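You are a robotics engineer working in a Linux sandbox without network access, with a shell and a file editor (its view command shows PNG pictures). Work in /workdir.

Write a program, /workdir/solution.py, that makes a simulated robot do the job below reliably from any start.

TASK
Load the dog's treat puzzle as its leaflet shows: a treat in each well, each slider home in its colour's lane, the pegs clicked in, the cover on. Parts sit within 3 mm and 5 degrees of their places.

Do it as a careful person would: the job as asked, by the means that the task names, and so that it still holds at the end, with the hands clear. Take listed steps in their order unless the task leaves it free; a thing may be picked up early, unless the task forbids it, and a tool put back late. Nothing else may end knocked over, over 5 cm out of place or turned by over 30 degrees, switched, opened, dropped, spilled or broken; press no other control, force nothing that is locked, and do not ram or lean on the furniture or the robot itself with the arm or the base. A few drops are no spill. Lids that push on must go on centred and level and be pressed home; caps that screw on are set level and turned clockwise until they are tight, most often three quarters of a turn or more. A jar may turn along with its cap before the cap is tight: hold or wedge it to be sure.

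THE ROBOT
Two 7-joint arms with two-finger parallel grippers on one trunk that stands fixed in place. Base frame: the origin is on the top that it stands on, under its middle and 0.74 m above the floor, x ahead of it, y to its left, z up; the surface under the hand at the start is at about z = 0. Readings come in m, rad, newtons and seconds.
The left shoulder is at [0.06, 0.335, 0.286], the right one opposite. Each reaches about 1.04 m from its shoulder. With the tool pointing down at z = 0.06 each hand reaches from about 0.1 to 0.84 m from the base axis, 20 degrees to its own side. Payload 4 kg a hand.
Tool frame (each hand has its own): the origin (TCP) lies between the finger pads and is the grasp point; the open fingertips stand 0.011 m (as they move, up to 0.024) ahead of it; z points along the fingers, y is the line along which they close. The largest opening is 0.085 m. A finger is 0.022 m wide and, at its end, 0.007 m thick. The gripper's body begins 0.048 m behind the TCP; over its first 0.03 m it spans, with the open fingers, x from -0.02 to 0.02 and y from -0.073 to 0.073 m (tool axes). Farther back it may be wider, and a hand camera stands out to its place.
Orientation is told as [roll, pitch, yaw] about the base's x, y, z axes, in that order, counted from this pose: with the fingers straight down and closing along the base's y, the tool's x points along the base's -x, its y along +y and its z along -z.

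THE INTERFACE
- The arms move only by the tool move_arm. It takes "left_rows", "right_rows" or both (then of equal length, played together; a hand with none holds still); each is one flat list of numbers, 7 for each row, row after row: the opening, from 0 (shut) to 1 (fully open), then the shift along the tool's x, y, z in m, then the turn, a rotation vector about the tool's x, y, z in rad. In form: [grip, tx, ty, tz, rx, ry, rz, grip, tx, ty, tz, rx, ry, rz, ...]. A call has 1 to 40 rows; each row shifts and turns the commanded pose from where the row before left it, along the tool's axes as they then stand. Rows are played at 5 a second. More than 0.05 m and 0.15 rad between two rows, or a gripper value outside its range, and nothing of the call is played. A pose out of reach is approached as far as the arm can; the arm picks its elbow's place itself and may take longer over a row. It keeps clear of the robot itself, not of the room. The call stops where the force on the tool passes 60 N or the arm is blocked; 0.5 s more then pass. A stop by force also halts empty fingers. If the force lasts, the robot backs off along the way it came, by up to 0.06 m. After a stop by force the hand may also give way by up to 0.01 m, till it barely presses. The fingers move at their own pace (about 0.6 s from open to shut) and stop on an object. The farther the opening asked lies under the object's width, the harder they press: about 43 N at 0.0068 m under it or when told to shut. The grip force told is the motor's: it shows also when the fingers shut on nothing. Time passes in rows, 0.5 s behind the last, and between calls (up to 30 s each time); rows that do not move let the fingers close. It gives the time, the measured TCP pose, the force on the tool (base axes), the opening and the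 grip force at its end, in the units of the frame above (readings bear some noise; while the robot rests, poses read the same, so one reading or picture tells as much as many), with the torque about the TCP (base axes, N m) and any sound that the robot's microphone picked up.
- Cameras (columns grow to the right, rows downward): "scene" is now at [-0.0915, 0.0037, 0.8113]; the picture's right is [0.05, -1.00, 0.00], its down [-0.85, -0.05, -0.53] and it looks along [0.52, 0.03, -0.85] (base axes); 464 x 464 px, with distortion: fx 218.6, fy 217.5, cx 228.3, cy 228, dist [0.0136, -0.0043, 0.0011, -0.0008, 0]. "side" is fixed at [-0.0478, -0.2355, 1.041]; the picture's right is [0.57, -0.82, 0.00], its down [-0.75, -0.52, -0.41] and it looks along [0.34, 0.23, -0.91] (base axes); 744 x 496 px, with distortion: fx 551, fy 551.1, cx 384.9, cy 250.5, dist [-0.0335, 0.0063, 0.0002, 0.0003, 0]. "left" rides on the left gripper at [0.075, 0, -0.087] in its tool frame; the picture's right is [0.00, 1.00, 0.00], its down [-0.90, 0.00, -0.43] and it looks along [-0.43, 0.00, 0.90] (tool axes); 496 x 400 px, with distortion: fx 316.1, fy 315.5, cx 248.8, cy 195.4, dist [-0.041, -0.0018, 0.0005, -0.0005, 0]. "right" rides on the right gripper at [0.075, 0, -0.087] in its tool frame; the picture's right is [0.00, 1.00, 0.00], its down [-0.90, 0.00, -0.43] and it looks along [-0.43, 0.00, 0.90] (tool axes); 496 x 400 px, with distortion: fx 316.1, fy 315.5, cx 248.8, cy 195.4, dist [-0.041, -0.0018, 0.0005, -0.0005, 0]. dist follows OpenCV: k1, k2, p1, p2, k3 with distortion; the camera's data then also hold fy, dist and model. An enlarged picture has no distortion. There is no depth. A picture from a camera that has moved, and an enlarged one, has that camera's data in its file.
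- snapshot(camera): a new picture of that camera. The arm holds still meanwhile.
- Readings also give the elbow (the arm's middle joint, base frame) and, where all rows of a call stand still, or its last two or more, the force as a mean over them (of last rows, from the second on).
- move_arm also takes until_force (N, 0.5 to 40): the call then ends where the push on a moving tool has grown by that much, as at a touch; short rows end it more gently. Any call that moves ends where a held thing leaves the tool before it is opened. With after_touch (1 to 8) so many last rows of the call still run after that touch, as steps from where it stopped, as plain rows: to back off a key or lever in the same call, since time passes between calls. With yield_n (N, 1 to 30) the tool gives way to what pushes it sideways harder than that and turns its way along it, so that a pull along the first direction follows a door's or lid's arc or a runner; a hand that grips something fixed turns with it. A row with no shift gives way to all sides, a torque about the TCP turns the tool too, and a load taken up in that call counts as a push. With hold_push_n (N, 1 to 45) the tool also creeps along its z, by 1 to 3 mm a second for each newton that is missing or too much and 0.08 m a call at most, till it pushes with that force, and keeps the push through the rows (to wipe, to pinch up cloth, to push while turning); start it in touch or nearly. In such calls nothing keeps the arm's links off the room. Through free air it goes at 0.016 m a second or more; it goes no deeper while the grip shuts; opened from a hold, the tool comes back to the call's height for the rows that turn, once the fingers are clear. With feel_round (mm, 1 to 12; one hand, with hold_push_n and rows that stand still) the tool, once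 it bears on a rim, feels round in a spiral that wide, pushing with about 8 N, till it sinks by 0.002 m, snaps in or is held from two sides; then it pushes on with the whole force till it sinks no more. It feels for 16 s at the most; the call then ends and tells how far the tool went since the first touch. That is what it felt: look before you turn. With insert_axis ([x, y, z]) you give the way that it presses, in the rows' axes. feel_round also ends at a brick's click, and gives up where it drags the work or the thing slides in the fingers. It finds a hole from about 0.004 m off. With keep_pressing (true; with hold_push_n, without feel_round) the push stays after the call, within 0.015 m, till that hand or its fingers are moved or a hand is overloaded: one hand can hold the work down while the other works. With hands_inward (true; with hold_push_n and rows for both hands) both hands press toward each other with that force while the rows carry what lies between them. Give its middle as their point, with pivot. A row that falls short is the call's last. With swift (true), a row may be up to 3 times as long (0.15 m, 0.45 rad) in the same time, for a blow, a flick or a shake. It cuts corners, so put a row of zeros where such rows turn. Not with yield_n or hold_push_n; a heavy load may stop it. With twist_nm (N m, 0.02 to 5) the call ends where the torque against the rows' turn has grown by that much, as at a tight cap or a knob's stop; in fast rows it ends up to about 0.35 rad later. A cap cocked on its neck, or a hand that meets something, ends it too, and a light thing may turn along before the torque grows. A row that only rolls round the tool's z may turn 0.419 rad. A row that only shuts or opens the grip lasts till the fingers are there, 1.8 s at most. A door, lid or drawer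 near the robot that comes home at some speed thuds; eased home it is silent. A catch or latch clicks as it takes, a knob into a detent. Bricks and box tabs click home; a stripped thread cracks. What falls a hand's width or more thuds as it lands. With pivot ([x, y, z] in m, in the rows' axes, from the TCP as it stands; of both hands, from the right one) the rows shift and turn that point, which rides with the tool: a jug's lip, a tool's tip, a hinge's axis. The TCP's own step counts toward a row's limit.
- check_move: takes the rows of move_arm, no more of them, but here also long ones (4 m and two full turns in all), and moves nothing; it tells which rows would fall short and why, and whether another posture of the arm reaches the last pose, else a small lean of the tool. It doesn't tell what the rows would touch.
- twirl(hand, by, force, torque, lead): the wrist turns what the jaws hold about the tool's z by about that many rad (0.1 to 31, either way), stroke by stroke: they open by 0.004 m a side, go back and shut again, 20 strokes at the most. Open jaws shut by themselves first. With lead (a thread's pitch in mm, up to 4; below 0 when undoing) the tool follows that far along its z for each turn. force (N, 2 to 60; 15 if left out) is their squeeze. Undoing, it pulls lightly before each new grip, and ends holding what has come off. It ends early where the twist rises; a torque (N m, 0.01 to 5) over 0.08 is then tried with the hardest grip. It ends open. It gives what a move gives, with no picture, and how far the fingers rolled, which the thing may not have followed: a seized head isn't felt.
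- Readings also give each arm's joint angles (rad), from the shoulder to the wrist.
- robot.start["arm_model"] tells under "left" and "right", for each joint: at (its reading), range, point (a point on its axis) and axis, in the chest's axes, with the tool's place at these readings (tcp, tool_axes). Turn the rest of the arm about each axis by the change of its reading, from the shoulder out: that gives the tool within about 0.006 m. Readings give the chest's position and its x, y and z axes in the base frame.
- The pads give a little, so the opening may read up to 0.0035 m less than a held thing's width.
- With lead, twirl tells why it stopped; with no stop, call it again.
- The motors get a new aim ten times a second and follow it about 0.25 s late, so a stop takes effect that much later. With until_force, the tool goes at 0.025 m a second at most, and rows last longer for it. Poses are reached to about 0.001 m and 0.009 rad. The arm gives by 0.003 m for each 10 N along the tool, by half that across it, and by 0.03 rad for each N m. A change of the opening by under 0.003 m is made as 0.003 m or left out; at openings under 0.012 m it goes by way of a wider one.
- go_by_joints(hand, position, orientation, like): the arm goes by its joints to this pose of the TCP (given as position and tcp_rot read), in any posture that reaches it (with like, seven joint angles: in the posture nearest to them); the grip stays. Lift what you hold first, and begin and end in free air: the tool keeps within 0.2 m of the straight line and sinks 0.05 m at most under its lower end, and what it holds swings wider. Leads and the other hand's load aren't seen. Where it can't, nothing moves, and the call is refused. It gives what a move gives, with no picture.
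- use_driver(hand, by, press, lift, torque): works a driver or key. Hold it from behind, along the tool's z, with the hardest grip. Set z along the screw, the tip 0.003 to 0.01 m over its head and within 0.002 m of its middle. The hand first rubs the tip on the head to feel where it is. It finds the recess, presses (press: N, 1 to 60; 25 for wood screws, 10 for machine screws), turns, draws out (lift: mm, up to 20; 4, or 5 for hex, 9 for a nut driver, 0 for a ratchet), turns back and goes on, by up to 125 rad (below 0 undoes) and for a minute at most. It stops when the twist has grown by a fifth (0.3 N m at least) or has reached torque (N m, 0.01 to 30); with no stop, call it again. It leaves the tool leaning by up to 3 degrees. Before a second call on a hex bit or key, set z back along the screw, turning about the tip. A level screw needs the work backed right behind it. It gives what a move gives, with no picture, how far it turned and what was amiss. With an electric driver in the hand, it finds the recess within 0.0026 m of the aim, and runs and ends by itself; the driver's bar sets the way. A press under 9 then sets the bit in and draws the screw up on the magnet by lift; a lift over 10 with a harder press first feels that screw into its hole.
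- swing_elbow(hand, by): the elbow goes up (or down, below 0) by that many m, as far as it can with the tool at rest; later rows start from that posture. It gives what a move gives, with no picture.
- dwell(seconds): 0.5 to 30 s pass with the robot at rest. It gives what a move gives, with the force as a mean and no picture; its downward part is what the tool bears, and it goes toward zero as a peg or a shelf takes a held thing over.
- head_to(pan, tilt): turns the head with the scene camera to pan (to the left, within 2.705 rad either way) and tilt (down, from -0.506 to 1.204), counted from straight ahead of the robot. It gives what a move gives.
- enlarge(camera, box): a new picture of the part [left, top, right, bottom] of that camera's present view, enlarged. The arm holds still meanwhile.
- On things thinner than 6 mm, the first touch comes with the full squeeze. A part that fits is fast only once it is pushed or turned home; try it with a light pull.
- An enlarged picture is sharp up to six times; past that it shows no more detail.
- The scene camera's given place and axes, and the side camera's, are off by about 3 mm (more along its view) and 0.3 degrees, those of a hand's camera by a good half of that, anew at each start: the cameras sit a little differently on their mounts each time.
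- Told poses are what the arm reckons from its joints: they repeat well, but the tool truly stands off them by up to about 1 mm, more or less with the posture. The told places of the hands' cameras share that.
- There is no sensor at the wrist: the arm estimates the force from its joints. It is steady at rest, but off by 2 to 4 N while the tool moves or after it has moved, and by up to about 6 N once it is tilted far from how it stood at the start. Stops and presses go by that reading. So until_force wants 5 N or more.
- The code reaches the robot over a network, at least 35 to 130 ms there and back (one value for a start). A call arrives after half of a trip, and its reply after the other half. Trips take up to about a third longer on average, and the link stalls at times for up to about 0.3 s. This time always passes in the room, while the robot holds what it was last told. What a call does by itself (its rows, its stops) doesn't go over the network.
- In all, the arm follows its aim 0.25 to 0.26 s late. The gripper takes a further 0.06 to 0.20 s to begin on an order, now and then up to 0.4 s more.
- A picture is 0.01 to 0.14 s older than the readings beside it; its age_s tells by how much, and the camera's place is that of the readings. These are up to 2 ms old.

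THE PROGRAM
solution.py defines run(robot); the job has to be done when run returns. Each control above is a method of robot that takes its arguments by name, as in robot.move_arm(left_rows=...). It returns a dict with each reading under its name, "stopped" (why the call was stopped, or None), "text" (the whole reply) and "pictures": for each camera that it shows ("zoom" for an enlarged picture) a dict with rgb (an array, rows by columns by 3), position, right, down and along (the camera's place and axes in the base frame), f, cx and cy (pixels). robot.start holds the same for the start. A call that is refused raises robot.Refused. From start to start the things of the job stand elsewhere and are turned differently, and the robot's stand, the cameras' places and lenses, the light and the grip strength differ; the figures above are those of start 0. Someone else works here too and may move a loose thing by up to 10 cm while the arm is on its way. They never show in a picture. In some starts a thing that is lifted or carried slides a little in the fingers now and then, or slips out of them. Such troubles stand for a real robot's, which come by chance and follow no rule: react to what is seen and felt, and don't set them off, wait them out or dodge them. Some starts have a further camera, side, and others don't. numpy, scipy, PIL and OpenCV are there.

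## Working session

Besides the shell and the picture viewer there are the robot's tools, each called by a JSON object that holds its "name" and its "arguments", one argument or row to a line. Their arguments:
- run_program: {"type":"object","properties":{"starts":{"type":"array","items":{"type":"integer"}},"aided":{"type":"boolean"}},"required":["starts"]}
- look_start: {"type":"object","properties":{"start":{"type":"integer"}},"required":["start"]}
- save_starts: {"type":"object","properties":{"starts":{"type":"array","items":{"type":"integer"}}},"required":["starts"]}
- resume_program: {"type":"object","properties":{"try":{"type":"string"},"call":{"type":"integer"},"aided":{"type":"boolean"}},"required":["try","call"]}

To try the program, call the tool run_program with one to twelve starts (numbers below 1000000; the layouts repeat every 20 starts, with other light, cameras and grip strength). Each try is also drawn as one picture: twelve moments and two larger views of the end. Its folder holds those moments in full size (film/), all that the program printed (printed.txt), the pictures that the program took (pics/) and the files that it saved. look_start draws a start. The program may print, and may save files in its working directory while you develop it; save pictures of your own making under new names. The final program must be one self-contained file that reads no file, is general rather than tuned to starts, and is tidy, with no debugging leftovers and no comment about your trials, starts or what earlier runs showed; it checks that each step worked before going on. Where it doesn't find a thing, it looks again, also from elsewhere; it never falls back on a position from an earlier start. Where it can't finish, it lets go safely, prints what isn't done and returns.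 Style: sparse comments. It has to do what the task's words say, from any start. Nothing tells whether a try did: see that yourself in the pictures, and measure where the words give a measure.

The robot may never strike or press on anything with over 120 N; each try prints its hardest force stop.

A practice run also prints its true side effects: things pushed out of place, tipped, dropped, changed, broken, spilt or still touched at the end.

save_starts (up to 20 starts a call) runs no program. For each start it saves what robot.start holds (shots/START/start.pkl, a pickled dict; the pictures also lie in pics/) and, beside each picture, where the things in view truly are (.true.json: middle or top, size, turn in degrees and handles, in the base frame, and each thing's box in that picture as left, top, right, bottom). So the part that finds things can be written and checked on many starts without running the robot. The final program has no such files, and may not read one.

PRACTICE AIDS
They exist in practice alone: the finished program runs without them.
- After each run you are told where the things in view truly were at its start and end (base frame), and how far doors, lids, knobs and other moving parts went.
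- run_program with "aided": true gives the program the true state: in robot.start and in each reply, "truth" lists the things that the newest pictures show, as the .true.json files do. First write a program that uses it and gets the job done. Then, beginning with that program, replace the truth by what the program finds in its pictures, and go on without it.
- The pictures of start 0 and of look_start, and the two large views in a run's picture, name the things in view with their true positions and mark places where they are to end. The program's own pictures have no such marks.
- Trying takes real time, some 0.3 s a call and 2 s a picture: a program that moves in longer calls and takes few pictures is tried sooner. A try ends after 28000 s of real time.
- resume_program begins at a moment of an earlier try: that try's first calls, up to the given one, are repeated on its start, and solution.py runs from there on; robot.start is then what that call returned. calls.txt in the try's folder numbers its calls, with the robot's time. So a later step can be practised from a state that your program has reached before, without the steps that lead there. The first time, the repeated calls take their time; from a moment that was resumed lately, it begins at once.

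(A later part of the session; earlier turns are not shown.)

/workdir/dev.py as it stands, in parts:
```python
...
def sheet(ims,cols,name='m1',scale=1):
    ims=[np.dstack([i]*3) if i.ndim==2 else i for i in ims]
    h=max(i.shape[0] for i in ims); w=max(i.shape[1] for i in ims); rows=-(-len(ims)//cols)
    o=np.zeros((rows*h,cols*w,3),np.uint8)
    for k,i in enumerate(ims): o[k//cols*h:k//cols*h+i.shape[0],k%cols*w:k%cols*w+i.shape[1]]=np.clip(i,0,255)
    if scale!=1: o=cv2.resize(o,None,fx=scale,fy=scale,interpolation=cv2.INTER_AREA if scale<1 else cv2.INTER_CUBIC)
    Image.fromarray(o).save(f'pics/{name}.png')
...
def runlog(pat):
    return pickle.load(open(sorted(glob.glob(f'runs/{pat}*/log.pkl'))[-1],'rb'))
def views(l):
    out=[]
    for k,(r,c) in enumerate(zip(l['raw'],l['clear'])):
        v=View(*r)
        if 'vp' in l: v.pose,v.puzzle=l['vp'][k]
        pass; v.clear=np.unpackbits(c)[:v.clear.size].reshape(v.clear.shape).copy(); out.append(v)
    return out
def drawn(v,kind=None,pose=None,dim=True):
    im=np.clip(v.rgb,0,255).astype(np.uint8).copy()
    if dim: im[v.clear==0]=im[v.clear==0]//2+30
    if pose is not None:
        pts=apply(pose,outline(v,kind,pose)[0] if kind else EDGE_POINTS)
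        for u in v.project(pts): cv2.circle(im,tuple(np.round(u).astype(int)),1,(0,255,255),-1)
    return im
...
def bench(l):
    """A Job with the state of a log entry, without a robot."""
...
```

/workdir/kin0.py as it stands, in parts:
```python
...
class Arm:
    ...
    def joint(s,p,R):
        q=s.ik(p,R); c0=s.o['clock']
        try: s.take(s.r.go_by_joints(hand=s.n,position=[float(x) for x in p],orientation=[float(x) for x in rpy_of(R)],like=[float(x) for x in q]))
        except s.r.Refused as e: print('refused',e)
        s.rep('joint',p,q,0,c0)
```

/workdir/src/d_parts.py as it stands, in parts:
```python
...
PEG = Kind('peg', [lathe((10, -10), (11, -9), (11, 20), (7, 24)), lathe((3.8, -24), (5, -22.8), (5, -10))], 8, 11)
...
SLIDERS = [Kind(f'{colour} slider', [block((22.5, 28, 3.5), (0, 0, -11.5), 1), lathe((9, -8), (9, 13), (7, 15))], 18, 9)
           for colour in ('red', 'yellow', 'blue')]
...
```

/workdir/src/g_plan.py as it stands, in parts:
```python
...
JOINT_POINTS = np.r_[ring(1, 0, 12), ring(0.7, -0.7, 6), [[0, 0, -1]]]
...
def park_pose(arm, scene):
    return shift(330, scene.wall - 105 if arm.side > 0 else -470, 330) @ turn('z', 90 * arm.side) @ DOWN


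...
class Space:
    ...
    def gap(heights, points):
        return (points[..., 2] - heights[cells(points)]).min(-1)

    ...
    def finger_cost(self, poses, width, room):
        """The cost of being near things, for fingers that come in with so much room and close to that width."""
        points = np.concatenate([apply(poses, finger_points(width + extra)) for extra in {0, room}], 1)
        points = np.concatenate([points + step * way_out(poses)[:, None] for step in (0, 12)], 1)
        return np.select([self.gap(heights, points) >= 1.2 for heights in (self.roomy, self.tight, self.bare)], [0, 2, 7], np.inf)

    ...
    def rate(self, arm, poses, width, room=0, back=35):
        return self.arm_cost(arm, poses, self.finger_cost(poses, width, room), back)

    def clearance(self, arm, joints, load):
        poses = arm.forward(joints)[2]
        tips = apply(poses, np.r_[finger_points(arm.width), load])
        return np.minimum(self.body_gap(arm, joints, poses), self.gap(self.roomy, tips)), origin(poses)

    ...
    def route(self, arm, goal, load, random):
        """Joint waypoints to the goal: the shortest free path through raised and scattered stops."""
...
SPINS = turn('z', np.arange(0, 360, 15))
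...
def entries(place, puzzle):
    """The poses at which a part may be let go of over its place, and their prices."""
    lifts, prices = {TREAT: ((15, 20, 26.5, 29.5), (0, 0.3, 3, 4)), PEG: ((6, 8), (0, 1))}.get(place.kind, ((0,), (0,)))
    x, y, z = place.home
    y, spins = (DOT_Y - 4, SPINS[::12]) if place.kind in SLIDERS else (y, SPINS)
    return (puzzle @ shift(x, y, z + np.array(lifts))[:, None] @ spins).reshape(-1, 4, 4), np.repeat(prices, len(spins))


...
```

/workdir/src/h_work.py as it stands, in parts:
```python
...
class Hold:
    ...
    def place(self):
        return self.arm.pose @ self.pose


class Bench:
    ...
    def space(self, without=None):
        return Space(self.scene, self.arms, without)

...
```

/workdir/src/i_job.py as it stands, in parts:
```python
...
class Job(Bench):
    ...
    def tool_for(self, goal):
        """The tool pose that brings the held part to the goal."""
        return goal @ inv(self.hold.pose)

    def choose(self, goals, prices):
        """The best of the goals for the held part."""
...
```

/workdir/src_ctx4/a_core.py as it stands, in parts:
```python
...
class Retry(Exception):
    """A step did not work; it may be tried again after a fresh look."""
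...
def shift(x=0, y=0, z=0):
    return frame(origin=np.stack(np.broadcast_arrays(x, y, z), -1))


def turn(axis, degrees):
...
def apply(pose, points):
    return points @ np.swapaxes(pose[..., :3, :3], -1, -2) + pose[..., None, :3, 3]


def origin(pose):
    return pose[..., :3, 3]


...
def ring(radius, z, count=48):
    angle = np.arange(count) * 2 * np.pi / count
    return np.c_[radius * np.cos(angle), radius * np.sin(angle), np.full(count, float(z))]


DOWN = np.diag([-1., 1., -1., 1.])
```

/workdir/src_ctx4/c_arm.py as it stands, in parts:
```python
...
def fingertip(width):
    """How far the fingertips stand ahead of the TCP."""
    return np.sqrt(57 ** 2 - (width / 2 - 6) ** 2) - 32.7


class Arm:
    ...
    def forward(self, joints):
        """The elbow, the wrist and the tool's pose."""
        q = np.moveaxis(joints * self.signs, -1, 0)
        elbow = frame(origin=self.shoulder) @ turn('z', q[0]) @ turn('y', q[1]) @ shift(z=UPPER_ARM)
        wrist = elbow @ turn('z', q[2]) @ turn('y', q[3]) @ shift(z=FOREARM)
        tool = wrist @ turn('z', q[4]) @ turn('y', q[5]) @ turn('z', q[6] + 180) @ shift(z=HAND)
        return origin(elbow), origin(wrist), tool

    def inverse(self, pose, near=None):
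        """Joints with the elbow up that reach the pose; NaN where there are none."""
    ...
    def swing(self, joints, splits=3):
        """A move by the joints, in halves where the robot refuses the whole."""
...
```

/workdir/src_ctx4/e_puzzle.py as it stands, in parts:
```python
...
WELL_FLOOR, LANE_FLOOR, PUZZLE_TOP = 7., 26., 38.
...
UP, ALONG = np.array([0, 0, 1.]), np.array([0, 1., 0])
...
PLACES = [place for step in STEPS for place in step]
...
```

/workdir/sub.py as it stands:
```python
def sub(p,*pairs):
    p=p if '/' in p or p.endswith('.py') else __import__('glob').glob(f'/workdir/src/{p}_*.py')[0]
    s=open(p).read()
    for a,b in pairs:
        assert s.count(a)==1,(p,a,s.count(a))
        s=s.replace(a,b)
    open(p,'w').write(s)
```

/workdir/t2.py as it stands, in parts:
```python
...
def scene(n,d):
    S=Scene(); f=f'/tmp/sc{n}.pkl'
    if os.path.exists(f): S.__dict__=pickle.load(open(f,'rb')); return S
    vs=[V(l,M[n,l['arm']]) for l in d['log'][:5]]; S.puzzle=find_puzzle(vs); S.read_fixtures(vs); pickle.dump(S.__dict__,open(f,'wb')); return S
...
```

{"name": "run_program", "arguments": {
  "starts": [60,61,62,63,64,67,70,74],
  "aided": true
}}

```text
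start 60: the program ran to its end; ended at 1254 s after 665 calls; force stops 0; side effects: none; picture: runs/019_start60/film.png
truly, at the start (base frame, m): treat puzzle middle [0.255, -0.007, 0.019], turned -173.0 degrees; round dog treat middle [0.165, 0.202, 0.011], turned 143.0 degrees; round dog treat middle [0.208, 0.397, 0.008], turned 21.0 degrees; round dog treat middle [0.367, 0.163, 0.013], turned 6.0 degrees; round dog treat middle [0.284, 0.385, 0.018], turned 30.0 degrees; red slider middle [0.278, -0.35, 0.025], turned 2.0 degrees; yellow slider middle [0.282, -0.239, 0.025], turned 84.0 degrees; blue slider middle [0.167, -0.283, 0.023], turned -4.0 degrees; round cover middle [0.407, -0.369, 0.031], turned 86.0 degrees; locking peg middle [0.251, 0.181, 0.021], turned 168.0 degrees; locking peg middle [0.292, 0.296, 0.021], turned -8.0 degrees; locking peg middle [0.413, 0.358, 0.019], turned 29.0 degrees; treat puzzle leaflet middle [0.554, 0.256, 0.133], turned -90.0 degrees; oil lamp leaflet middle [0.569, -0.25, 0.133], turned -90.0 degrees; slider board middle [0.3, -0.251, 0.005], turned -96.0 degrees; treat board middle [0.292, 0.282, 0.012], turned -85.0 degrees
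truly, at the end (base frame, m): treat puzzle middle [0.256, -0.008, 0.019], turned -174.0 degrees; round dog treat middle [0.23, -0.053, 0.015], turned 143.0 degrees; round dog treat middle [0.165, -0.06, 0.015], turned -14.0 degrees; round dog treat middle [0.291, -0.047, 0.015], turned -85.0 degrees; round dog treat middle [0.352, -0.038, 0.015], turned -68.0 degrees; red slider middle [0.353, -0.042, 0.041], turned 6.0 degrees; yellow slider middle [0.292, -0.049, 0.041], turned -174.0 degrees; blue slider middle [0.23, -0.056, 0.041], turned 6.0 degrees; round cover middle [0.166, -0.063, 0.051], turned -97.0 degrees; locking peg middle [0.287, -0.005, 0.036], turned -120.0 degrees; locking peg middle [0.348, 0.002, 0.036], turned -33.0 degrees; locking peg middle [0.225, -0.012, 0.036], turned -51.0 degrees; treat board middle [0.292, 0.282, 0.012], turned -85.0 degrees; slider board middle [0.3, -0.251, 0.005], turned -96.0 degrees; oil lamp leaflet middle [0.569, -0.25, 0.133], turned -90.0 degrees; treat puzzle leaflet middle [0.554, 0.256, 0.133], turned -90.0 degrees
The puzzle is loaded.

start 61: the program ran to its end; ended at 1326 s after 723 calls; force stops 0; side effects: none; picture: runs/019_start61/film.png
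truly, at the start (base frame, m): treat puzzle middle [0.302, -0.048, 0.019], turned 33.0 degrees; round dog treat middle [0.302, 0.156, 0.018], turned -12.0 degrees; round dog treat middle [0.479, 0.183, 0.011], turned -12.0 degrees; round dog treat middle [0.212, 0.164, 0.008], turned 13.0 degrees; round dog treat middle [0.451, 0.33, 0.018], turned -37.0 degrees; red slider middle [0.408, -0.412, 0.025], turned 58.0 degrees; yellow slider middle [0.214, -0.443, 0.021], turned -2.0 degrees; blue slider middle [0.232, -0.315, 0.025], turned 102.0 degrees; round cover middle [0.33, -0.314, 0.035], turned -57.0 degrees; locking peg middle [0.383, 0.351, 0.011], turned 103.0 degrees; locking peg middle [0.332, 0.213, 0.021], turned -170.0 degrees; locking peg middle [0.437, 0.19, 0.021], turned -28.0 degrees; treat puzzle leaflet middle [0.616, 0.183, 0.133], turned -89.0 degrees; treat board middle [0.345, 0.225, 0.012], turned -90.0 degrees; oil lamp leaflet middle [0.619, -0.3, 0.133], turned -90.0 degrees; slider board middle [0.335, -0.348, 0.005], turned -79.0 degrees
truly, at the end (base frame, m): treat puzzle middle [0.301, -0.047, 0.019], turned 33.0 degrees; round dog treat middle [0.2, -0.061, 0.015], turned 166.0 degrees; round dog treat middle [0.304, 0.003, 0.015], turned -159.0 degrees; round dog treat middle [0.357, 0.041, 0.015], turned -26.0 degrees; round dog treat middle [0.252, -0.027, 0.015], turned 165.0 degrees; red slider middle [0.199, -0.06, 0.041], turned 33.0 degrees; yellow slider middle [0.25, -0.027, 0.041], turned 33.0 degrees; blue slider middle [0.303, 0.007, 0.041], turned 33.0 degrees; round cover middle [0.357, 0.041, 0.051], turned 41.0 degrees; locking peg middle [0.275, -0.063, 0.036], turned 23.0 degrees; locking peg middle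 [0.222, -0.097, 0.036], turned -23.0 degrees; locking peg middle [0.327, -0.03, 0.036], turned 76.0 degrees; slider board middle [0.335, -0.348, 0.005], turned -79.0 degrees; treat board middle [0.345, 0.224, 0.012], turned -90.0 degrees; oil lamp leaflet middle [0.619, -0.3, 0.133], turned -90.0 degrees
Setback: the left arm has no free way
The puzzle is loaded.

start 62: the program ran to its end; ended at 1558 s after 785 calls; force stops 0; side effects: none; picture: runs/019_start62/film.png
truly, at the start (base frame, m): treat puzzle middle [0.315, -0.15, 0.019], turned -90.0 degrees; round dog treat middle [0.366, 0.128, 0.018], turned -152.0 degrees; round dog treat middle [0.228, 0.196, 0.018], turned 75.0 degrees; round dog treat middle [0.166, 0.074, 0.018], turned 37.0 degrees; round dog treat middle [0.349, 0.217, 0.018], turned 108.0 degrees; red slider middle [0.383, -0.526, 0.025], turned 39.0 degrees; yellow slider middle [0.303, -0.355, 0.025], turned -76.0 degrees; blue slider middle [0.22, -0.503, 0.025], turned -64.0 degrees; round cover middle [0.361, -0.443, 0.035], turned -111.0 degrees; locking peg middle [0.331, 0.08, 0.021], turned 100.0 degrees; locking peg middle [0.245, 0.057, 0.021], turned 52.0 degrees; locking peg middle [0.183, 0.025, 0.019], turned -37.0 degrees; treat puzzle leaflet middle [0.541, 0.138, 0.133], turned -95.0 degrees; oil lamp leaflet middle [0.569, -0.4, 0.133], turned -90.0 degrees; slider board middle [0.294, -0.461, 0.005], turned -79.0 degrees; treat board middle [0.255, 0.162, 0.012], turned -76.0 degrees
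truly, at the end (base frame, m): treat puzzle middle [0.316, -0.15, 0.019], turned -90.0 degrees; round dog treat middle [0.358, -0.057, 0.015], turned 106.0 degrees; round dog treat middle [0.36, -0.246, 0.015], turned 11.0 degrees; round dog treat middle [0.359, -0.119, 0.015], turned -46.0 degrees; round dog treat middle [0.36, -0.181, 0.015], turned 166.0 degrees; red slider middle [0.361, -0.057, 0.041], turned 90.0 degrees; yellow slider middle [0.361, -0.119, 0.041], turned -90.0 degrees; blue slider middle [0.361, -0.181, 0.041], turned -90.0 degrees; round cover middle [0.361, -0.443, 0.035], turned -111.0 degrees; locking peg middle [0.331, 0.08, 0.021], turned 100.0 degrees; locking peg middle [0.317, -0.057, 0.036], turned -79.0 degrees; locking peg middle [0.232, 0.084, 0.021], turned 30.0 degrees; slider board middle [0.294, -0.461, 0.005], turned -79.0 degrees; oil lamp leaflet middle [0.569, -0.4, 0.133], turned -90.0 degrees; treat board middle [0.255, 0.162, 0.012], turned -76.0 degrees; treat puzzle leaflet middle [0.541, 0.138, 0.133], turned -95.0 degrees
Setback: stopped (left hand): the held thing left the tool; the commanded pose is now the measured one
Setback: the treat is not where it was
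Setback: the left arm has no free way
Setback: stopped (left hand): the held thing left the tool; the commanded pose is now the measured one
Setback: the peg is not seen well in the hand
Setback: the right arm has no free way
Not done: the peg behind the yellow slider, the peg behind the blue slider, the cover on

start 63: the program ran to its end; ended at 1610 s after 792 calls; force stops 0; side effects: none; picture: runs/019_start63/film.png
truly, at the start (base frame, m): treat puzzle middle [0.318, 0.046, 0.019], turned 174.0 degrees; round dog treat middle [0.33, 0.416, 0.018], turned 12.0 degrees; round dog treat middle [0.21, 0.216, 0.013], turned 92.0 degrees; round dog treat middle [0.408, 0.202, 0.008], turned -75.0 degrees; round dog treat middle [0.247, 0.324, 0.018], turned -5.0 degrees; red slider middle [0.224, -0.254, 0.025], turned 86.0 degrees; yellow slider middle [0.359, -0.353, 0.023], turned 81.0 degrees; blue slider middle [0.458, -0.293, 0.021], turned 154.0 degrees; round cover middle [0.324, -0.152, 0.035], turned 174.0 degrees; locking peg middle [0.204, 0.383, 0.011], turned 158.0 degrees; locking peg middle [0.371, 0.188, 0.011], turned 139.0 degrees; locking peg middle [0.48, 0.298, 0.013], turned 46.0 degrees; treat puzzle leaflet middle [0.617, 0.305, 0.133], turned -90.0 degrees; treat board middle [0.345, 0.325, 0.012], turned -90.0 degrees; oil lamp leaflet middle [0.619, -0.2, 0.133], turned -90.0 degrees; slider board middle [0.332, -0.229, 0.005], turned -102.0 degrees
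truly, at the end (base frame, m): treat puzzle middle [0.318, 0.045, 0.019], turned 173.0 degrees; round dog treat middle [0.342, -0.002, 0.015], turned -98.0 degrees; round dog treat middle [0.218, 0.013, 0.015], turned 69.0 degrees; round dog treat middle [0.282, 0.005, 0.015], turned -66.0 degrees; round dog treat middle [0.405, -0.01, 0.015], turned -16.0 degrees; red slider middle [0.405, -0.01, 0.041], turned 173.0 degrees; yellow slider middle [0.343, -0.003, 0.041], turned 173.0 degrees; blue slider middle [0.282, 0.004, 0.041], turned 173.0 degrees; round cover middle [0.217, 0.012, 0.051], turned -176.0 degrees; locking peg middle [0.287, 0.048, 0.036], turned -153.0 degrees; locking peg middle [0.41, 0.033, 0.036], turned 48.0 degrees; locking peg middle [0.348, 0.041, 0.036], turned -150.0 degrees; treat board middle [0.345, 0.325, 0.012], turned -90.0 degrees; slider board middle [0.332, -0.229, 0.005], turned -102.0 degrees; treat puzzle leaflet middle [0.617, 0.305, 0.133], turned -90.0 degrees
Setback: the treat is not where it was
Setback: stopped (left hand): the held thing left the tool; the commanded pose is now the measured one
The puzzle is loaded.

start 64: the program ran to its end; ended at 1348 s after 714 calls; force stops 0; side effects: none; picture: runs/019_start64/film.png
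truly, at the start (base frame, m): treat puzzle middle [0.272, 0.072, 0.019], turned 19.0 degrees; round dog treat middle [0.242, 0.37, 0.018], turned -84.0 degrees; round dog treat middle [0.188, 0.269, 0.018], turned -36.0 degrees; round dog treat middle [0.305, 0.446, 0.013], turned 11.0 degrees; round dog treat middle [0.304, 0.368, 0.018], turned -17.0 degrees; red slider middle [0.227, -0.284, 0.025], turned 164.0 degrees; yellow slider middle [0.323, -0.241, 0.025], turned 12.0 degrees; blue slider middle [0.233, -0.165, 0.025], turned -64.0 degrees; round cover middle [0.382, -0.098, 0.031], turned -16.0 degrees; locking peg middle [0.156, 0.404, 0.011], turned 165.0 degrees; locking peg middle [0.259, 0.232, 0.021], turned 165.0 degrees; locking peg middle [0.439, 0.349, 0.011], turned 19.0 degrees; oil lamp leaflet middle [0.569, -0.2, 0.133], turned -90.0 degrees; slider board middle [0.308, -0.213, 0.005], turned -98.0 degrees; treat puzzle leaflet middle [0.565, 0.303, 0.133], turned -88.0 degrees; treat board middle [0.295, 0.325, 0.012], turned -90.0 degrees
truly, at the end (base frame, m): treat puzzle middle [0.272, 0.072, 0.019], turned 19.0 degrees; round dog treat middle [0.23, 0.101, 0.015], turned 91.0 degrees; round dog treat middle [0.169, 0.086, 0.015], turned -81.0 degrees; round dog treat middle [0.348, 0.144, 0.015], turned -67.0 degrees; round dog treat middle [0.286, 0.125, 0.015], turned -142.0 degrees; red slider middle [0.169, 0.084, 0.041], turned -161.0 degrees; yellow slider middle [0.228, 0.104, 0.041], turned 19.0 degrees; blue slider middle [0.287, 0.124, 0.041], turned 19.0 degrees; round cover middle [0.348, 0.144, 0.051], turned -21.0 degrees; locking peg middle [0.242, 0.063, 0.036], turned 5.0 degrees; locking peg middle [0.183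, 0.043, 0.036], turned -99.0 degrees; locking peg middle [0.301, 0.082, 0.036], turned -33.0 degrees; treat board middle [0.295, 0.325, 0.012], turned -90.0 degrees; treat puzzle leaflet middle [0.565, 0.303, 0.133], turned -88.0 degrees; slider board middle [0.308, -0.213, 0.005], turned -98.0 degrees; oil lamp leaflet middle [0.569, -0.2, 0.133], turned -90.0 degrees
Setback: stopped (left hand): the held thing left the tool; the commanded pose is now the measured one
The puzzle is loaded.

start 67: the program ran to its end; ended at 1276 s after 700 calls; force stops 0; side effects: none; picture: runs/019_start67/film.png
truly, at the start (base frame, m): treat puzzle middle [0.397, 0.037, 0.019], turned -89.0 degrees; round dog treat middle [0.237, 0.386, 0.018], turned -17.0 degrees; round dog treat middle [0.311, 0.32, 0.018], turned 172.0 degrees; round dog treat middle [0.336, 0.247, 0.018], turned -16.0 degrees; round dog treat middle [0.284, 0.411, 0.018], turned -47.0 degrees; red slider middle [0.327, -0.25, 0.025], turned -47.0 degrees; yellow slider middle [0.244, -0.351, 0.022], turned 60.0 degrees; blue slider middle [0.397, -0.333, 0.025], turned 152.0 degrees; round cover middle [0.402, -0.155, 0.035], turned 108.0 degrees; locking peg middle [0.339, 0.386, 0.021], turned 112.0 degrees; locking peg middle [0.443, 0.355, 0.021], turned 47.0 degrees; locking peg middle [0.364, 0.334, 0.021], turned -17.0 degrees; treat puzzle leaflet middle [0.622, 0.286, 0.133], turned -90.0 degrees; oil lamp leaflet middle [0.619, -0.2, 0.133], turned -90.0 degrees; treat board middle [0.349, 0.315, 0.012], turned -86.0 degrees; slider board middle [0.345, -0.225, 0.005], turned -90.0 degrees
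truly, at the end (base frame, m): treat puzzle middle [0.398, 0.037, 0.019], turned -89.0 degrees; round dog treat middle [0.44, 0.007, 0.015], turned 107.0 degrees; round dog treat middle [0.44, 0.07, 0.015], turned -106.0 degrees; round dog treat middle [0.44, 0.131, 0.015], turned -92.0 degrees; round dog treat middle [0.443, -0.058, 0.015], turned -47.0 degrees; red slider middle [0.44, 0.131, 0.041], turned -89.0 degrees; yellow slider middle [0.442, 0.069, 0.041], turned 91.0 degrees; blue slider middle [0.443, 0.007, 0.041], turned -88.0 degrees; round cover middle [0.443, -0.057, 0.051], turned 109.0 degrees; locking peg middle [0.398, 0.068, 0.036], turned -173.0 degrees; locking peg middle [0.399, 0.006, 0.036], turned 173.0 degrees; locking peg middle [0.396, 0.13, 0.036], turned 83.0 degrees; treat board middle [0.349, 0.315, 0.012], turned -86.0 degrees; slider board middle [0.345, -0.225, 0.005], turned -90.0 degrees
Setback: stopped (right hand): the held thing left the tool; the commanded pose is now the measured one
The puzzle is loaded.

start 70: the program ran to its end; ended at 1154 s after 479 calls; force stops 0; side effects: none; picture: runs/019_start70/film.png
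truly, at the start (base frame, m): treat puzzle middle [0.249, -0.142, 0.019], turned 28.0 degrees; round dog treat middle [0.407, 0.204, 0.018], turned -20.0 degrees; round dog treat middle [0.172, 0.189, 0.013], turned 26.0 degrees; round dog treat middle [0.215, 0.142, 0.018], turned -16.0 degrees; round dog treat middle [0.317, 0.062, 0.018], turned -28.0 degrees; red slider middle [0.219, -0.538, 0.025], turned -100.0 degrees; yellow slider middle [0.312, -0.344, 0.025], turned 88.0 degrees; blue slider middle [0.22, -0.398, 0.025], turned -24.0 degrees; round cover middle [0.33, -0.541, 0.035], turned 47.0 degrees; locking peg middle [0.275, 0.245, 0.021], turned 132.0 degrees; locking peg middle [0.321, 0.136, 0.021], turned 166.0 degrees; locking peg middle [0.441, 0.129, 0.011], turned -1.0 degrees; oil lamp leaflet middle [0.569, -0.4, 0.133], turned -90.0 degrees; treat puzzle leaflet middle [0.55, 0.108, 0.133], turned -90.0 degrees; treat board middle [0.301, 0.149, 0.012], turned -90.0 degrees; slider board middle [0.253, -0.456, 0.005], turned -82.0 degrees
truly, at the end (base frame, m): treat puzzle middle [0.249, -0.142, 0.019], turned 28.0 degrees; round dog treat middle [0.407, 0.204, 0.018], turned -20.0 degrees; round dog treat middle [0.172, 0.189, 0.013], turned 25.0 degrees; round dog treat middle [0.215, 0.142, 0.018], turned -16.0 degrees; round dog treat middle [0.146, -0.147, 0.015], turned -49.0 degrees; red slider middle [0.219, -0.538, 0.025], turned -100.0 degrees; yellow slider middle [0.312, -0.344, 0.025], turned 88.0 degrees; blue slider middle [0.22, -0.398, 0.025], turned -24.0 degrees; round cover middle [0.33, -0.541, 0.035], turned 47.0 degrees; locking peg middle [0.27, 0.254, 0.021], turned 121.0 degrees; locking peg middle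 [0.271, 0.203, 0.021], turned -141.0 degrees; locking peg middle [0.441, 0.129, 0.011], turned -1.0 degrees; slider board middle [0.253, -0.456, 0.005], turned -82.0 degrees; oil lamp leaflet middle [0.569, -0.4, 0.133], turned -90.0 degrees; treat board middle [0.301, 0.149, 0.012], turned -90.0 degrees; treat puzzle leaflet middle [0.55, 0.108, 0.133], turned -90.0 degrees
Setback: no hand reaches the treat
Setback: no hand reaches the treat
Setback: no hand reaches the treat
Setback: no hand reaches the treat
Not done: a treat in well 1, a treat in well 2, a treat in well 3, a treat in well 4, the red slider home, the yellow slider home, the blue slider home, the peg behind the red slider, the peg behind the yellow slider, the peg behind the blue slider, the cover on

start 74: the program ran to its end; ended at 1157 s after 653 calls; force stops 0; side effects: none; picture: runs/019_start74/film.png
truly, at the start (base frame, m): treat puzzle middle [0.304, -0.143, 0.019], turned 92.0 degrees; round dog treat middle [0.223, 0.178, 0.018], turned 4.0 degrees; round dog treat middle [0.223, 0.128, 0.018], turned 172.0 degrees; round dog treat middle [0.244, 0.241, 0.008], turned 103.0 degrees; round dog treat middle [0.343, 0.043, 0.018], turned -68.0 degrees; red slider middle [0.336, -0.413, 0.025], turned -75.0 degrees; yellow slider middle [0.476, -0.492, 0.022], turned -179.0 degrees; blue slider middle [0.228, -0.475, 0.025], turned 5.0 degrees; round cover middle [0.455, -0.401, 0.031], turned -36.0 degrees; locking peg middle [0.363, 0.136, 0.021], turned 63.0 degrees; locking peg middle [0.43, 0.108, 0.021], turned -110.0 degrees; locking peg middle [0.465, 0.239, 0.011], turned 28.0 degrees; treat puzzle leaflet middle [0.595, 0.075, 0.133], turned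 -90.0 degrees; oil lamp leaflet middle [0.619, -0.4, 0.133], turned -90.0 degrees; treat board middle [0.337, 0.121, 0.012], turned -88.0 degrees; slider board middle [0.334, -0.473, 0.005], turned -76.0 degrees
truly, at the end (base frame, m): treat puzzle middle [0.302, -0.143, 0.019], turned 91.0 degrees; round dog treat middle [0.26, -0.114, 0.015], turned -82.0 degrees; round dog treat middle [0.26, -0.176, 0.015], turned -166.0 degrees; round dog treat middle [0.257, -0.051, 0.015], turned -14.0 degrees; round dog treat middle [0.262, -0.237, 0.015], turned -131.0 degrees; red slider middle [0.261, -0.237, 0.041], turned -89.0 degrees; yellow slider middle [0.259, -0.175, 0.041], turned -89.0 degrees; blue slider middle [0.257, -0.113, 0.041], turned 91.0 degrees; round cover middle [0.256, -0.047, 0.051], turned -7.0 degrees; locking peg middle [0.304, -0.236, 0.036], turned 113.0 degrees; locking peg middle [0.301, -0.112, 0.036], turned -4.0 degrees; locking peg middle [0.302, -0.174, 0.036], turned 80.0 degrees; slider board middle [0.334, -0.473, 0.005], turned -76.0 degrees; oil lamp leaflet middle [0.619, -0.4, 0.133], turned -90.0 degrees; treat board middle [0.338, 0.126, 0.012], turned -87.0 degrees; treat puzzle leaflet middle [0.595, 0.075, 0.133], turned -90.0 degrees
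Setback: the left hand falls short
The puzzle is loaded.
```

```bash
cd /workdir && export OMP_NUM_THREADS=1
for s in 61 62 74; do echo "== $s"; grep -B5 -A1 "SETBACK" runs/019_start$s/notes.txt | grep -v " puzzle \| inspect " | cut -c1-135; done; grep -c blocked runs/019*/notes.txt | grep -v ":0"
```

```text
== 61
580 1061 plan the peg behind the blue slider 0.00 1.13 False
584 1074 pregrasp left 48.00 [ 1.15 -0.15  0.08] 0.94
587 1079 gripped 22.10 0 [ 2.  -2.9  0.8] [-0.06 -0.43 -0.49]
590 1081 hold [-0.19 -0.75  0.66] [ 0.    0.22 -0.  ] 0.77
590 1081 SETBACK the left arm has no free way 
592 1085 refused left [ -0.29  40.11   0.57 117.63 109.49 -52.2  -28.59] [  1.06  15.38   0.   135.94  55.4  -15.47  42.31] it found no
== 62
180 382 plan a treat in well 3 0.00 2.85 False
184 391 pregrasp left 0.00 [-0.01 -0.48  0.14] 1.00
187 395 gripped 24.10 0 [0.2 1.6 2.4] [ 0.23  0.   -0.01]
190 397 hold [-0.04  1.46 -0.03] [ 0.   -0.13 -0.  ] 0.84
191 400 EVENT go_by_joints stopped (left hand): the held thing left the tool; the commanded pose is now the measured one 
191 400 SETBACK stopped (left hand): the held thing left the tool; the commanded pose is now the measured one 
206 429 survey [ 315.9  -149.22    0.  ]
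--
305 629 inplace a treat in well 3 [-0.5  0.   0. ] 0.00 1.32
305 629 plan a treat in well 4 1.71 6.14 False
308 640 pregrasp right 12.00 [ 0.09 -0.97 -0.02] 0.06
308 640 SETBACK the treat is not where it was 
322 671 survey [ 315.85 -149.23    0.  ]
--
630 1229 plan the peg behind the yellow slider 0.00 1.78 False
634 1240 pregrasp left 54.00 [0.47 0.09 0.27] 1.00
637 1244 gripped 22.00 0 [0.6 3.1 2.4] [-0.    0.11 -0.02]
640 1246 hold [-0.06 -0.51  0.44] [-0.01 -0.16  0.  ] 0.72
640 1246 SETBACK the left arm has no free way 
643 1254 refused left [  3.78   1.78   0.57 128.69  55.18 -27.1   33.52] [ -2.29  -5.1    0.   107.13   0.    77.97  92.29] it found no
643 1254 refused left [  3.78   1.78   0.57 128.69  55.18 -27.1   33.52] [  0.75  -1.66   0.29 117.91  27.59  25.43  62.9 ] it found no
657 1277 survey [ 316.58 -149.08    0.  ]
657 1277 refused left [57.7  30.83 -3.09 60.79  1.6  88.41 29.62] [ 46.68  23.98   0.    95.38  79.73 -15.89  14.97] it found no way th
658 1283 refused left [52.6  27.5  -0.69 77.98 40.11 36.21 22.8 ] [ 46.68  23.98   0.    95.38  79.73 -15.89  14.97] it found no way th
661 1291 EVENT go_by_joints stopped (left hand): the held thing left the tool; the commanded pose is now the measured one 
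661 1291 SETBACK stopped (left hand): the held thing left the tool; the commanded pose is now the measured one 
676 1322 survey [ 316.6  -149.15    0.  ]
--
696 1379 plan the peg behind the yellow slider 1.78 inf True
700 1396 pregrasp right 41.64 [-2.07  1.75  0.4 ] 0.56
703 1400 gripped 21.70 0 [-0.6 -0.4  0. ] [-0.51 -0.19  0.36]
706 1402 hold [-0.09  0.53 -0.26] [ 0.   -0.07 -0.  ] 0.24
706 1402 SETBACK the peg is not seen well in the hand 
718 1426 survey [ 316.28 -149.34    0.  ]
--
756 1515 plan the peg behind the yellow slider 0.02 3.27 False
761 1530 pregrasp right 48.00 [0.15 0.83 0.07] 1.00
766 1536 gripped 21.70 0 [ 0.4 -0.5  0.4] [-0.13 -0.52 -0.78]
769 1538 hold [0.06 0.27 0.18] [ 0.01  0.06 -0.  ] 0.76
769 1538 SETBACK the right arm has no free way 
== 74
503 867 touch True [0.9  0.87 4.32] [ 0.6  1.4 -2.6] 
504 869 EVENT move_arm None heard: snap
504 869 pressed 15 None [ 1.2  -0.13 -0.18] [-1.3  0.9 16.5] heard: snap
506 872 plan the peg behind the blue slider 9.25 inf True
510 888 pregrasp left 0.00 [-3.39  0.5   0.19] 0.85
515 894 SETBACK the left hand falls short 
530 921 survey [ 301.35 -142.04    0.  ]
```

```bash
cd /workdir && export OMP_NUM_THREADS=1 && python3 - <<'E'
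from dev import *
L=runlog('019_start70')
l=[l for l in L if l['tag']=='SETBACK'][0]; J=bench(l); S=J.scene
part=[p for p in S.loose if p.place][0]; sp=J.space(part); top=part.place.home+8*UP
for z in (14,5,0):
  for arm in J.arms:
    tools=S.puzzle@shift(*top+z*UP)@SPINS[::2]@DOWN@shift(z=-fingertip(0))
    print(z,arm.name,'fingers',sp.finger_cost(tools,0,0),'total',sp.rate(arm,tools,0)[0],'q4',arm.inverse(tools)[:3,3])
E
```

```text
14 left fingers [0. 2. 0. 0. 0. 2. 0. 2. 0. 0. 0. 2.] total [inf inf inf inf inf inf inf inf inf inf inf inf] q4 [97.49 97.49 97.49]
14 right fingers [0. 2. 0. 0. 0. 2. 0. 2. 0. 0. 0. 2.] total [inf inf inf inf inf inf inf inf inf inf inf inf] q4 [nan nan nan]
5 left fingers [0. 2. 2. 2. 7. 2. 0. 2. 2. 2. 7. 2.] total [inf inf inf inf inf inf inf inf inf inf inf inf] q4 [97.81 97.81 97.81]
5 right fingers [0. 2. 2. 2. 7. 2. 0. 2. 2. 2. 7. 2.] total [inf inf inf inf inf inf inf inf inf inf inf inf] q4 [nan nan nan]
0 left fingers [2. 2. 2. 2. 7. 2. 2. 2. 2. 2. 7. 2.] total [inf inf inf inf inf inf inf inf inf inf inf inf] q4 [97.97 97.97 97.97]
0 right fingers [2. 2. 2. 2. 7. 2. 2. 2. 2. 2. 7. 2.] total [inf inf inf inf inf inf inf inf inf inf inf inf] q4 [nan nan nan]
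```

```bash
cd /workdir && export OMP_NUM_THREADS=1 && cat > t19.py <<'E'
from dev import *
import sys
for d,call in (('019_start61',590),('019_start62',640),('019_start62',769)):
    L=runlog(d)
    l=[l for l in L if l['tag']=='SETBACK' and l['call']==call][0]
    pl=[x for x in L if x['tag']=='plan' and x['call']<call][-1]
    place=[p for p in PLACES if p.name in pl['line']][0]
    J=bench(l); arm=J.hold.arm; sp=J.space()
    goal=J.choose(*entries(place,J.scene.puzzle)); entry=inv(J.scene.puzzle)@goal
    clear=shift(z=max(PUZZLE_TOP+3-apply(entry,PEG.points)[:,2].min(),3))
    pose=shift(z=22)@clear@J.tool_for(goal); q=arm.inverse(pose)
    load=apply(J.hold.pose,PEG.points[::4])
    print(d,call,arm.name,'from',arm.joints.round(),'to',q.round(),'gaps',sp.clearance(arm,np.array([arm.joints,q]),load)[0],[np.round(x) for x in arm.forward(q)[:2]])
    for seed in range(4):
        t0=time.time()
        try: r=sp.route(arm,q,load,np.random.default_rng(seed)); print('  ok',len(r),round(time.time()-t0,1))
        except Retry as e: print('  ',e,round(time.time()-t0,1))
E
python3 t19.py; awk '$1>=508 && $1<=516' runs/019_start74/calls.txt; awk '$1>=505 && $1<=516' runs/019_start74/swings.txt; python3 - <<'E'
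from dev import *
L=runlog('019_start74')
l=[l for l in L if l['tag']=='SETBACK'][0]; a=l['state']['arms'][0]; print(a['joints'],origin(a['pose']),a['width'])
p=[l for l in L if l['tag']=='pregrasp' and l['call']==510][0]; print(origin(p['pose']),[(t['centre']) for t in p['truth'] if 'peg' in t['name']],p['state']['arms'][0]['pose'])
L2=runlog('019_start62')
S=[p]+[l for l in L2 if l['call'] in (700,706) and l['raw']]
sheet([drawn(v,PEG,l['pose']) for l in S for v in views(l)],3,scale=0.8)
E
```

```text
019_start61 590 left from [ -1.  47.  -0. 118. 105. -50. -21.] to [ 28.  47.   0.  92. -38.  71. -38.] gaps [36.49 37.  ] [array([332., 188., 574.]), array([517.,  91., 338.])]
  ok 3 0.1
   the left arm has no free way 0.4
   the left arm has no free way 0.5
  ok 5 0.4
019_start62 640 left from [  4.  48.  -1. 137. 112. -51.   5.] to [ 48.  64.   0.  47. -19. 100. -31.] gaps [37.2 37. ] [array([310.,  48., 473.]), array([ 506., -172.,  362.])]
   the left arm has no free way 0.1
  ok 5 0.2
  ok 5 0.3
  ok 5 0.2
019_start62 769 right from [ 33.  44.  -3. 124.  96. -46. -17.] to [ 70.  40.   0. 109.  34.  65.  25.] gaps [36.75 37.  ] [array([151., -77., 609.]), array([206.,  75., 339.])]
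  ok 2 0.0
  ok 3 0.1
  ok 2 0.0
  ok 2 0.0
508 881.8 s go_by_joints
509 888.2 s go_by_joints
510 888.3 s enlarge
511 889.4 s move_arm
512 890.8 s move_arm
513 891.5 s move_arm
514 892.9 s move_arm
515 893.7 s move_arm
516 895.5 s move_arm
508 8.40 150.0 9.1 [ 30.71  15.53  -2.41 130.18   1.09  34.78 -32.6 ] [-27.42  -0.43   0.   102.71   0.    77.72 117.42]
509 6.40 111.6 0.5 [ -0.8   -5.1    2.58 107.09   0.11  78.09  93.28] [ 30.69  34.9    0.   107.13   0.    37.98 -18.33]
[ 30.48  38.39  -0.17 108.98  -0.11  32.49 -17.99] [429.9 107.9  41.4] 60.0
[425.23 109.97  21.2 ] [[0.304, -0.236, 0.036], [0.426, 0.109, 0.021], [0.302, -0.174, 0.036]] [[  0.98  -0.22  -0.   433.4 ]
 [ -0.22  -0.98   0.   109.  ]
 [ -0.     0.    -1.    73.5 ]
 [  0.     0.     0.     1.  ]]
```

View /workdir/pics/m1.png

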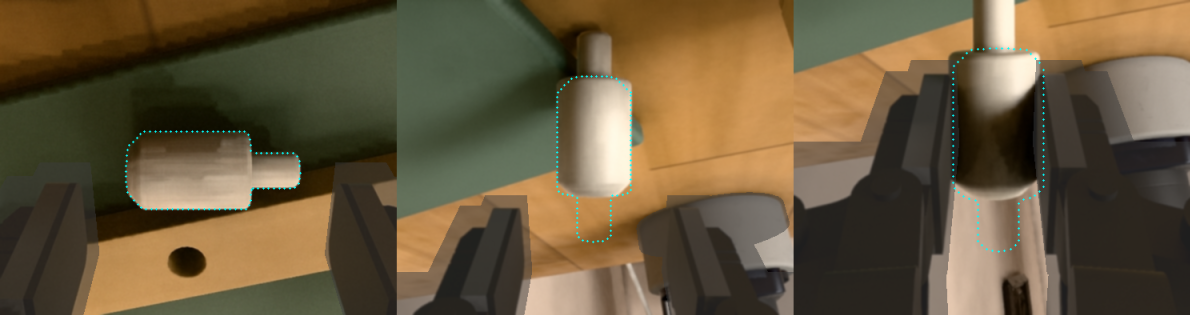

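```bash
cd /workdir && export OMP_NUM_THREADS=1 && python3 - <<'E'
from sub import sub
sub('g',("JOINT_POINTS = np.r_[ring(1, 0, 12),","JOINT_POINTS = 54 * np.r_[ring(1, 0, 8),"),
("links = [joint[:, None] + radius * JOINT_POINTS for joint, radius in ((elbow, 86), ((elbow + wrist) / 2, 58), (wrist, 62))]",
 "links = [joint[:, None] + JOINT_POINTS for joint in (elbow, (elbow + wrist) / 2, wrist)]"),
("        self.parks = {arm: park_pose(arm, scene) for arm in arms}\n","        self.wall, self.parks = scene.wall, {arm: park_pose(arm, scene) for arm in arms}\n"),
("        return np.where(crowded.any(-1), -1, self.gap(self.wide, points))",
 "        walled = (elbow[:, 1] > self.wall - 95) | (wrist[:, 1] > self.wall - 78)\n        return np.where(crowded.any(-1) | walled, -1, self.gap(self.wide, points))"),
('''    def route(self, arm, goal, load, random):
        """Joint waypoints to the goal: the shortest free path through raised and scattered stops."""
        start = arm.joints * [1, 1, 0, 1, 1, 1, 1]
        stops = [start + (goal - start) * random.random((150, 7)) + random.uniform(-1, 1, (150, 7)) * [15, 15, 0, 20, 15, 20, 15]
                 - [0, 10, 0, 0, 0, 0, 0]]
''','''    def route(self, arm, goal, load, random, spread):
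        """Joint waypoints to the goal, if any: the shortest free path through raised and scattered stops."""
        start = arm.joints * [1, 1, 0, 1, 1, 1, 1]
        scatter = random.uniform(-1, 1, (150, 7)) * [15, 15, 0, 20, 15, 20, 15] - [0, 10, 0, 0, 0, 0, 0]
        stops = [start + (goal - start) * random.random((150, 7)) + spread * scatter]
'''),
("        raise Retry(f'the {arm.name} arm has no free way')\n","        return []\n"))
sub('h',("""        for stop in self.space().route(arm, goal, load, self.random):
            arm.swing(stop)
""","""        space = self.space()
        stops = next(filter(None, (space.route(arm, goal, load, self.random, spread) for spread in (1, 1.5, 2, 3) * 4)), None)
        if not stops:
            raise Retry(f'the {arm.name} arm has no free way')
        for stop in stops:
            arm.swing(stop)
"""))
E
sed -i 's/try: r=sp.route(arm,q,load,np.random.default_rng(seed)); print(.  ok.,len(r),round(time.time()-t0,1))/try: rnd=np.random.default_rng(seed); print([len(sp.route(arm,q,load,rnd,s)) for s in (1,1,1.5,1.5,2,2,3,3)],round(time.time()-t0,1))/' t19.py; python3 t19.py; cat > t20.py <<'E'
from dev import *
for d in sorted(glob.glob('runs/01[789]*')):
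    n=int(d[-2:])
    if n in (70,74): continue
    L=pickle.load(open(d+'/log.pkl','rb')); J=bench(L[-1]); S=J.scene; S.loose=[]; out=[]
    for k,pl in enumerate(PLACES):
        S.filled=PLACES[:k]; sp=J.space()
        if pl.kind in SLIDERS: pts=[pl.home+[0,-127,.5],pl.home+[0,-18,.5]]; spins=turn('z',np.array([90,-90]))
        else: pts=[pl.home+(pl.kind.top+14)*UP,pl.home+pl.kind.top*UP]; spins=SPINS[::2]
        c=np.array([sum(sp.rate(arm,S.puzzle@shift(*p)@spins@DOWN@shift(z=-fingertip(0)),0)[0] for p in pts) for arm in J.arms])
        out.append(f'{c.min():.0f}/{np.isfinite(c).sum()}')
    print(n%20,origin(S.puzzle)[:2].round(),' '.join(out))
E
python3 t20.py
```

```text
019_start61 590 left from [ -1.  47.  -0. 118. 105. -50. -21.] to [ 28.  47.   0.  92. -38.  71. -38.] gaps [36.49 37.  ] [array([332., 188., 574.]), array([517.,  91., 338.])]
[4, 3, 3, 3, 3, 2, 2, 3] 1.0
[4, 3, 3, 3, 2, 3, 2, 2] 0.9
[4, 4, 3, 3, 3, 3, 3, 2] 1.2
[3, 0, 3, 3, 3, 3, 3, 4] 1.5
019_start62 640 left from [  4.  48.  -1. 137. 112. -51.   5.] to [ 76.  32.   0. 122.  91.  25.  49.] gaps [37.2 37. ] [array([114., 115., 643.]), array([148., -21., 362.])]
[2, 2, 2, 2, 2, 2, 2, 2] 0.1
[2, 2, 2, 2, 2, 2, 2, 2] 0.1
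[2, 2, 2, 2, 2, 2, 2, 2] 0.1
[2, 2, 2, 2, 2, 2, 2, 2] 0.1
019_start62 769 right from [ 33.  44.  -3. 124.  96. -46. -17.] to [ 79.  33.   0. 128.  55.  50.  23.] gaps [36.75 37.  ] [array([ 105., -104.,  638.]), array([124.,  -7., 339.])]
[3, 2, 2, 2, 2, 2, 2, 2] 0.2
[2, 2, 2, 2, 2, 2, 2, 2] 0.1
[3, 2, 2, 2, 2, 2, 2, 2] 0.2
[2, 3, 2, 2, 2, 2, 3, 3] 0.2
5 [311.  -4.] 2/20 2/20 2/21 2/22 0/3 0/3 0/3 0/20 0/20 0/22 0/22
6 [311. -32.] 2/20 2/21 2/22 2/22 0/4 0/4 0/4 0/20 0/20 0/22 0/22
8 [321.  -9.] 2/22 2/20 2/20 2/21 0/4 0/4 0/4 0/21 0/21 0/20 0/21
9 [314.  48.] 2/21 2/21 2/21 2/21 0/4 0/4 0/4 0/20 0/21 0/21 0/21
10 [ 251. -141.] 2/10 2/21 2/22 2/21 0/1 0/1 0/3 0/10 0/20 0/21 0/21
11 [242.  64.] 2/10 2/22 2/22 2/21 0/2 0/3 0/4 0/18 0/22 0/22 0/21
12 [282.  48.] 2/22 2/22 2/21 2/21 0/2 0/4 0/4 0/21 0/20 0/21 0/21
13 [311. -55.] 2/22 2/22 2/20 2/20 0/3 0/4 0/4 0/21 0/21 0/21 0/20
14 [ 301. -145.] 2/10 2/21 2/21 2/22 0/2 0/4 0/4 0/20 0/22 0/21 0/22
15 [316.  -5.] 2/22 2/21 2/20 2/21 0/3 0/3 0/3 0/22 0/21 0/21 0/21
16 [301. -45.] 2/21 2/21 2/21 2/21 0/4 0/4 0/4 0/20 0/21 0/22 0/21
17 [280.  -1.] 2/21 2/21 2/21 2/20 0/3 0/3 0/3 0/21 0/22 0/22 0/20
18 [271.  -0.] 2/22 2/21 2/21 2/21 0/4 0/4 0/4 0/21 0/20 0/21 0/21
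19 [315.  56.] 2/22 2/21 2/20 2/20 0/4 0/4 0/4 0/22 0/21 0/21 0/20
0 [256.  -7.] 2/21 2/21 2/21 2/21 0/4 0/4 0/3 0/21 0/21 0/21 0/21
1 [302. -47.] 2/21 2/22 2/21 2/20 0/3 0/3 0/3 0/21 0/21 0/21 0/20
2 [ 317. -149.] 2/20 2/22 2/22 2/21 0/4 0/4 0/2 0/21 0/21 0/22 0/21
3 [317.  45.] 2/21 2/21 2/21 2/21 0/4 0/4 0/3 0/22 0/21 0/21 0/21
4 [270.  72.] 2/22 2/20 2/21 2/20 0/3 0/3 0/3 0/22 0/20 0/21 0/20
7 [397.  37.] 2/21 2/21 2/20 2/21 0/4 0/4 0/4 0/22 0/20 0/20 0/21
```

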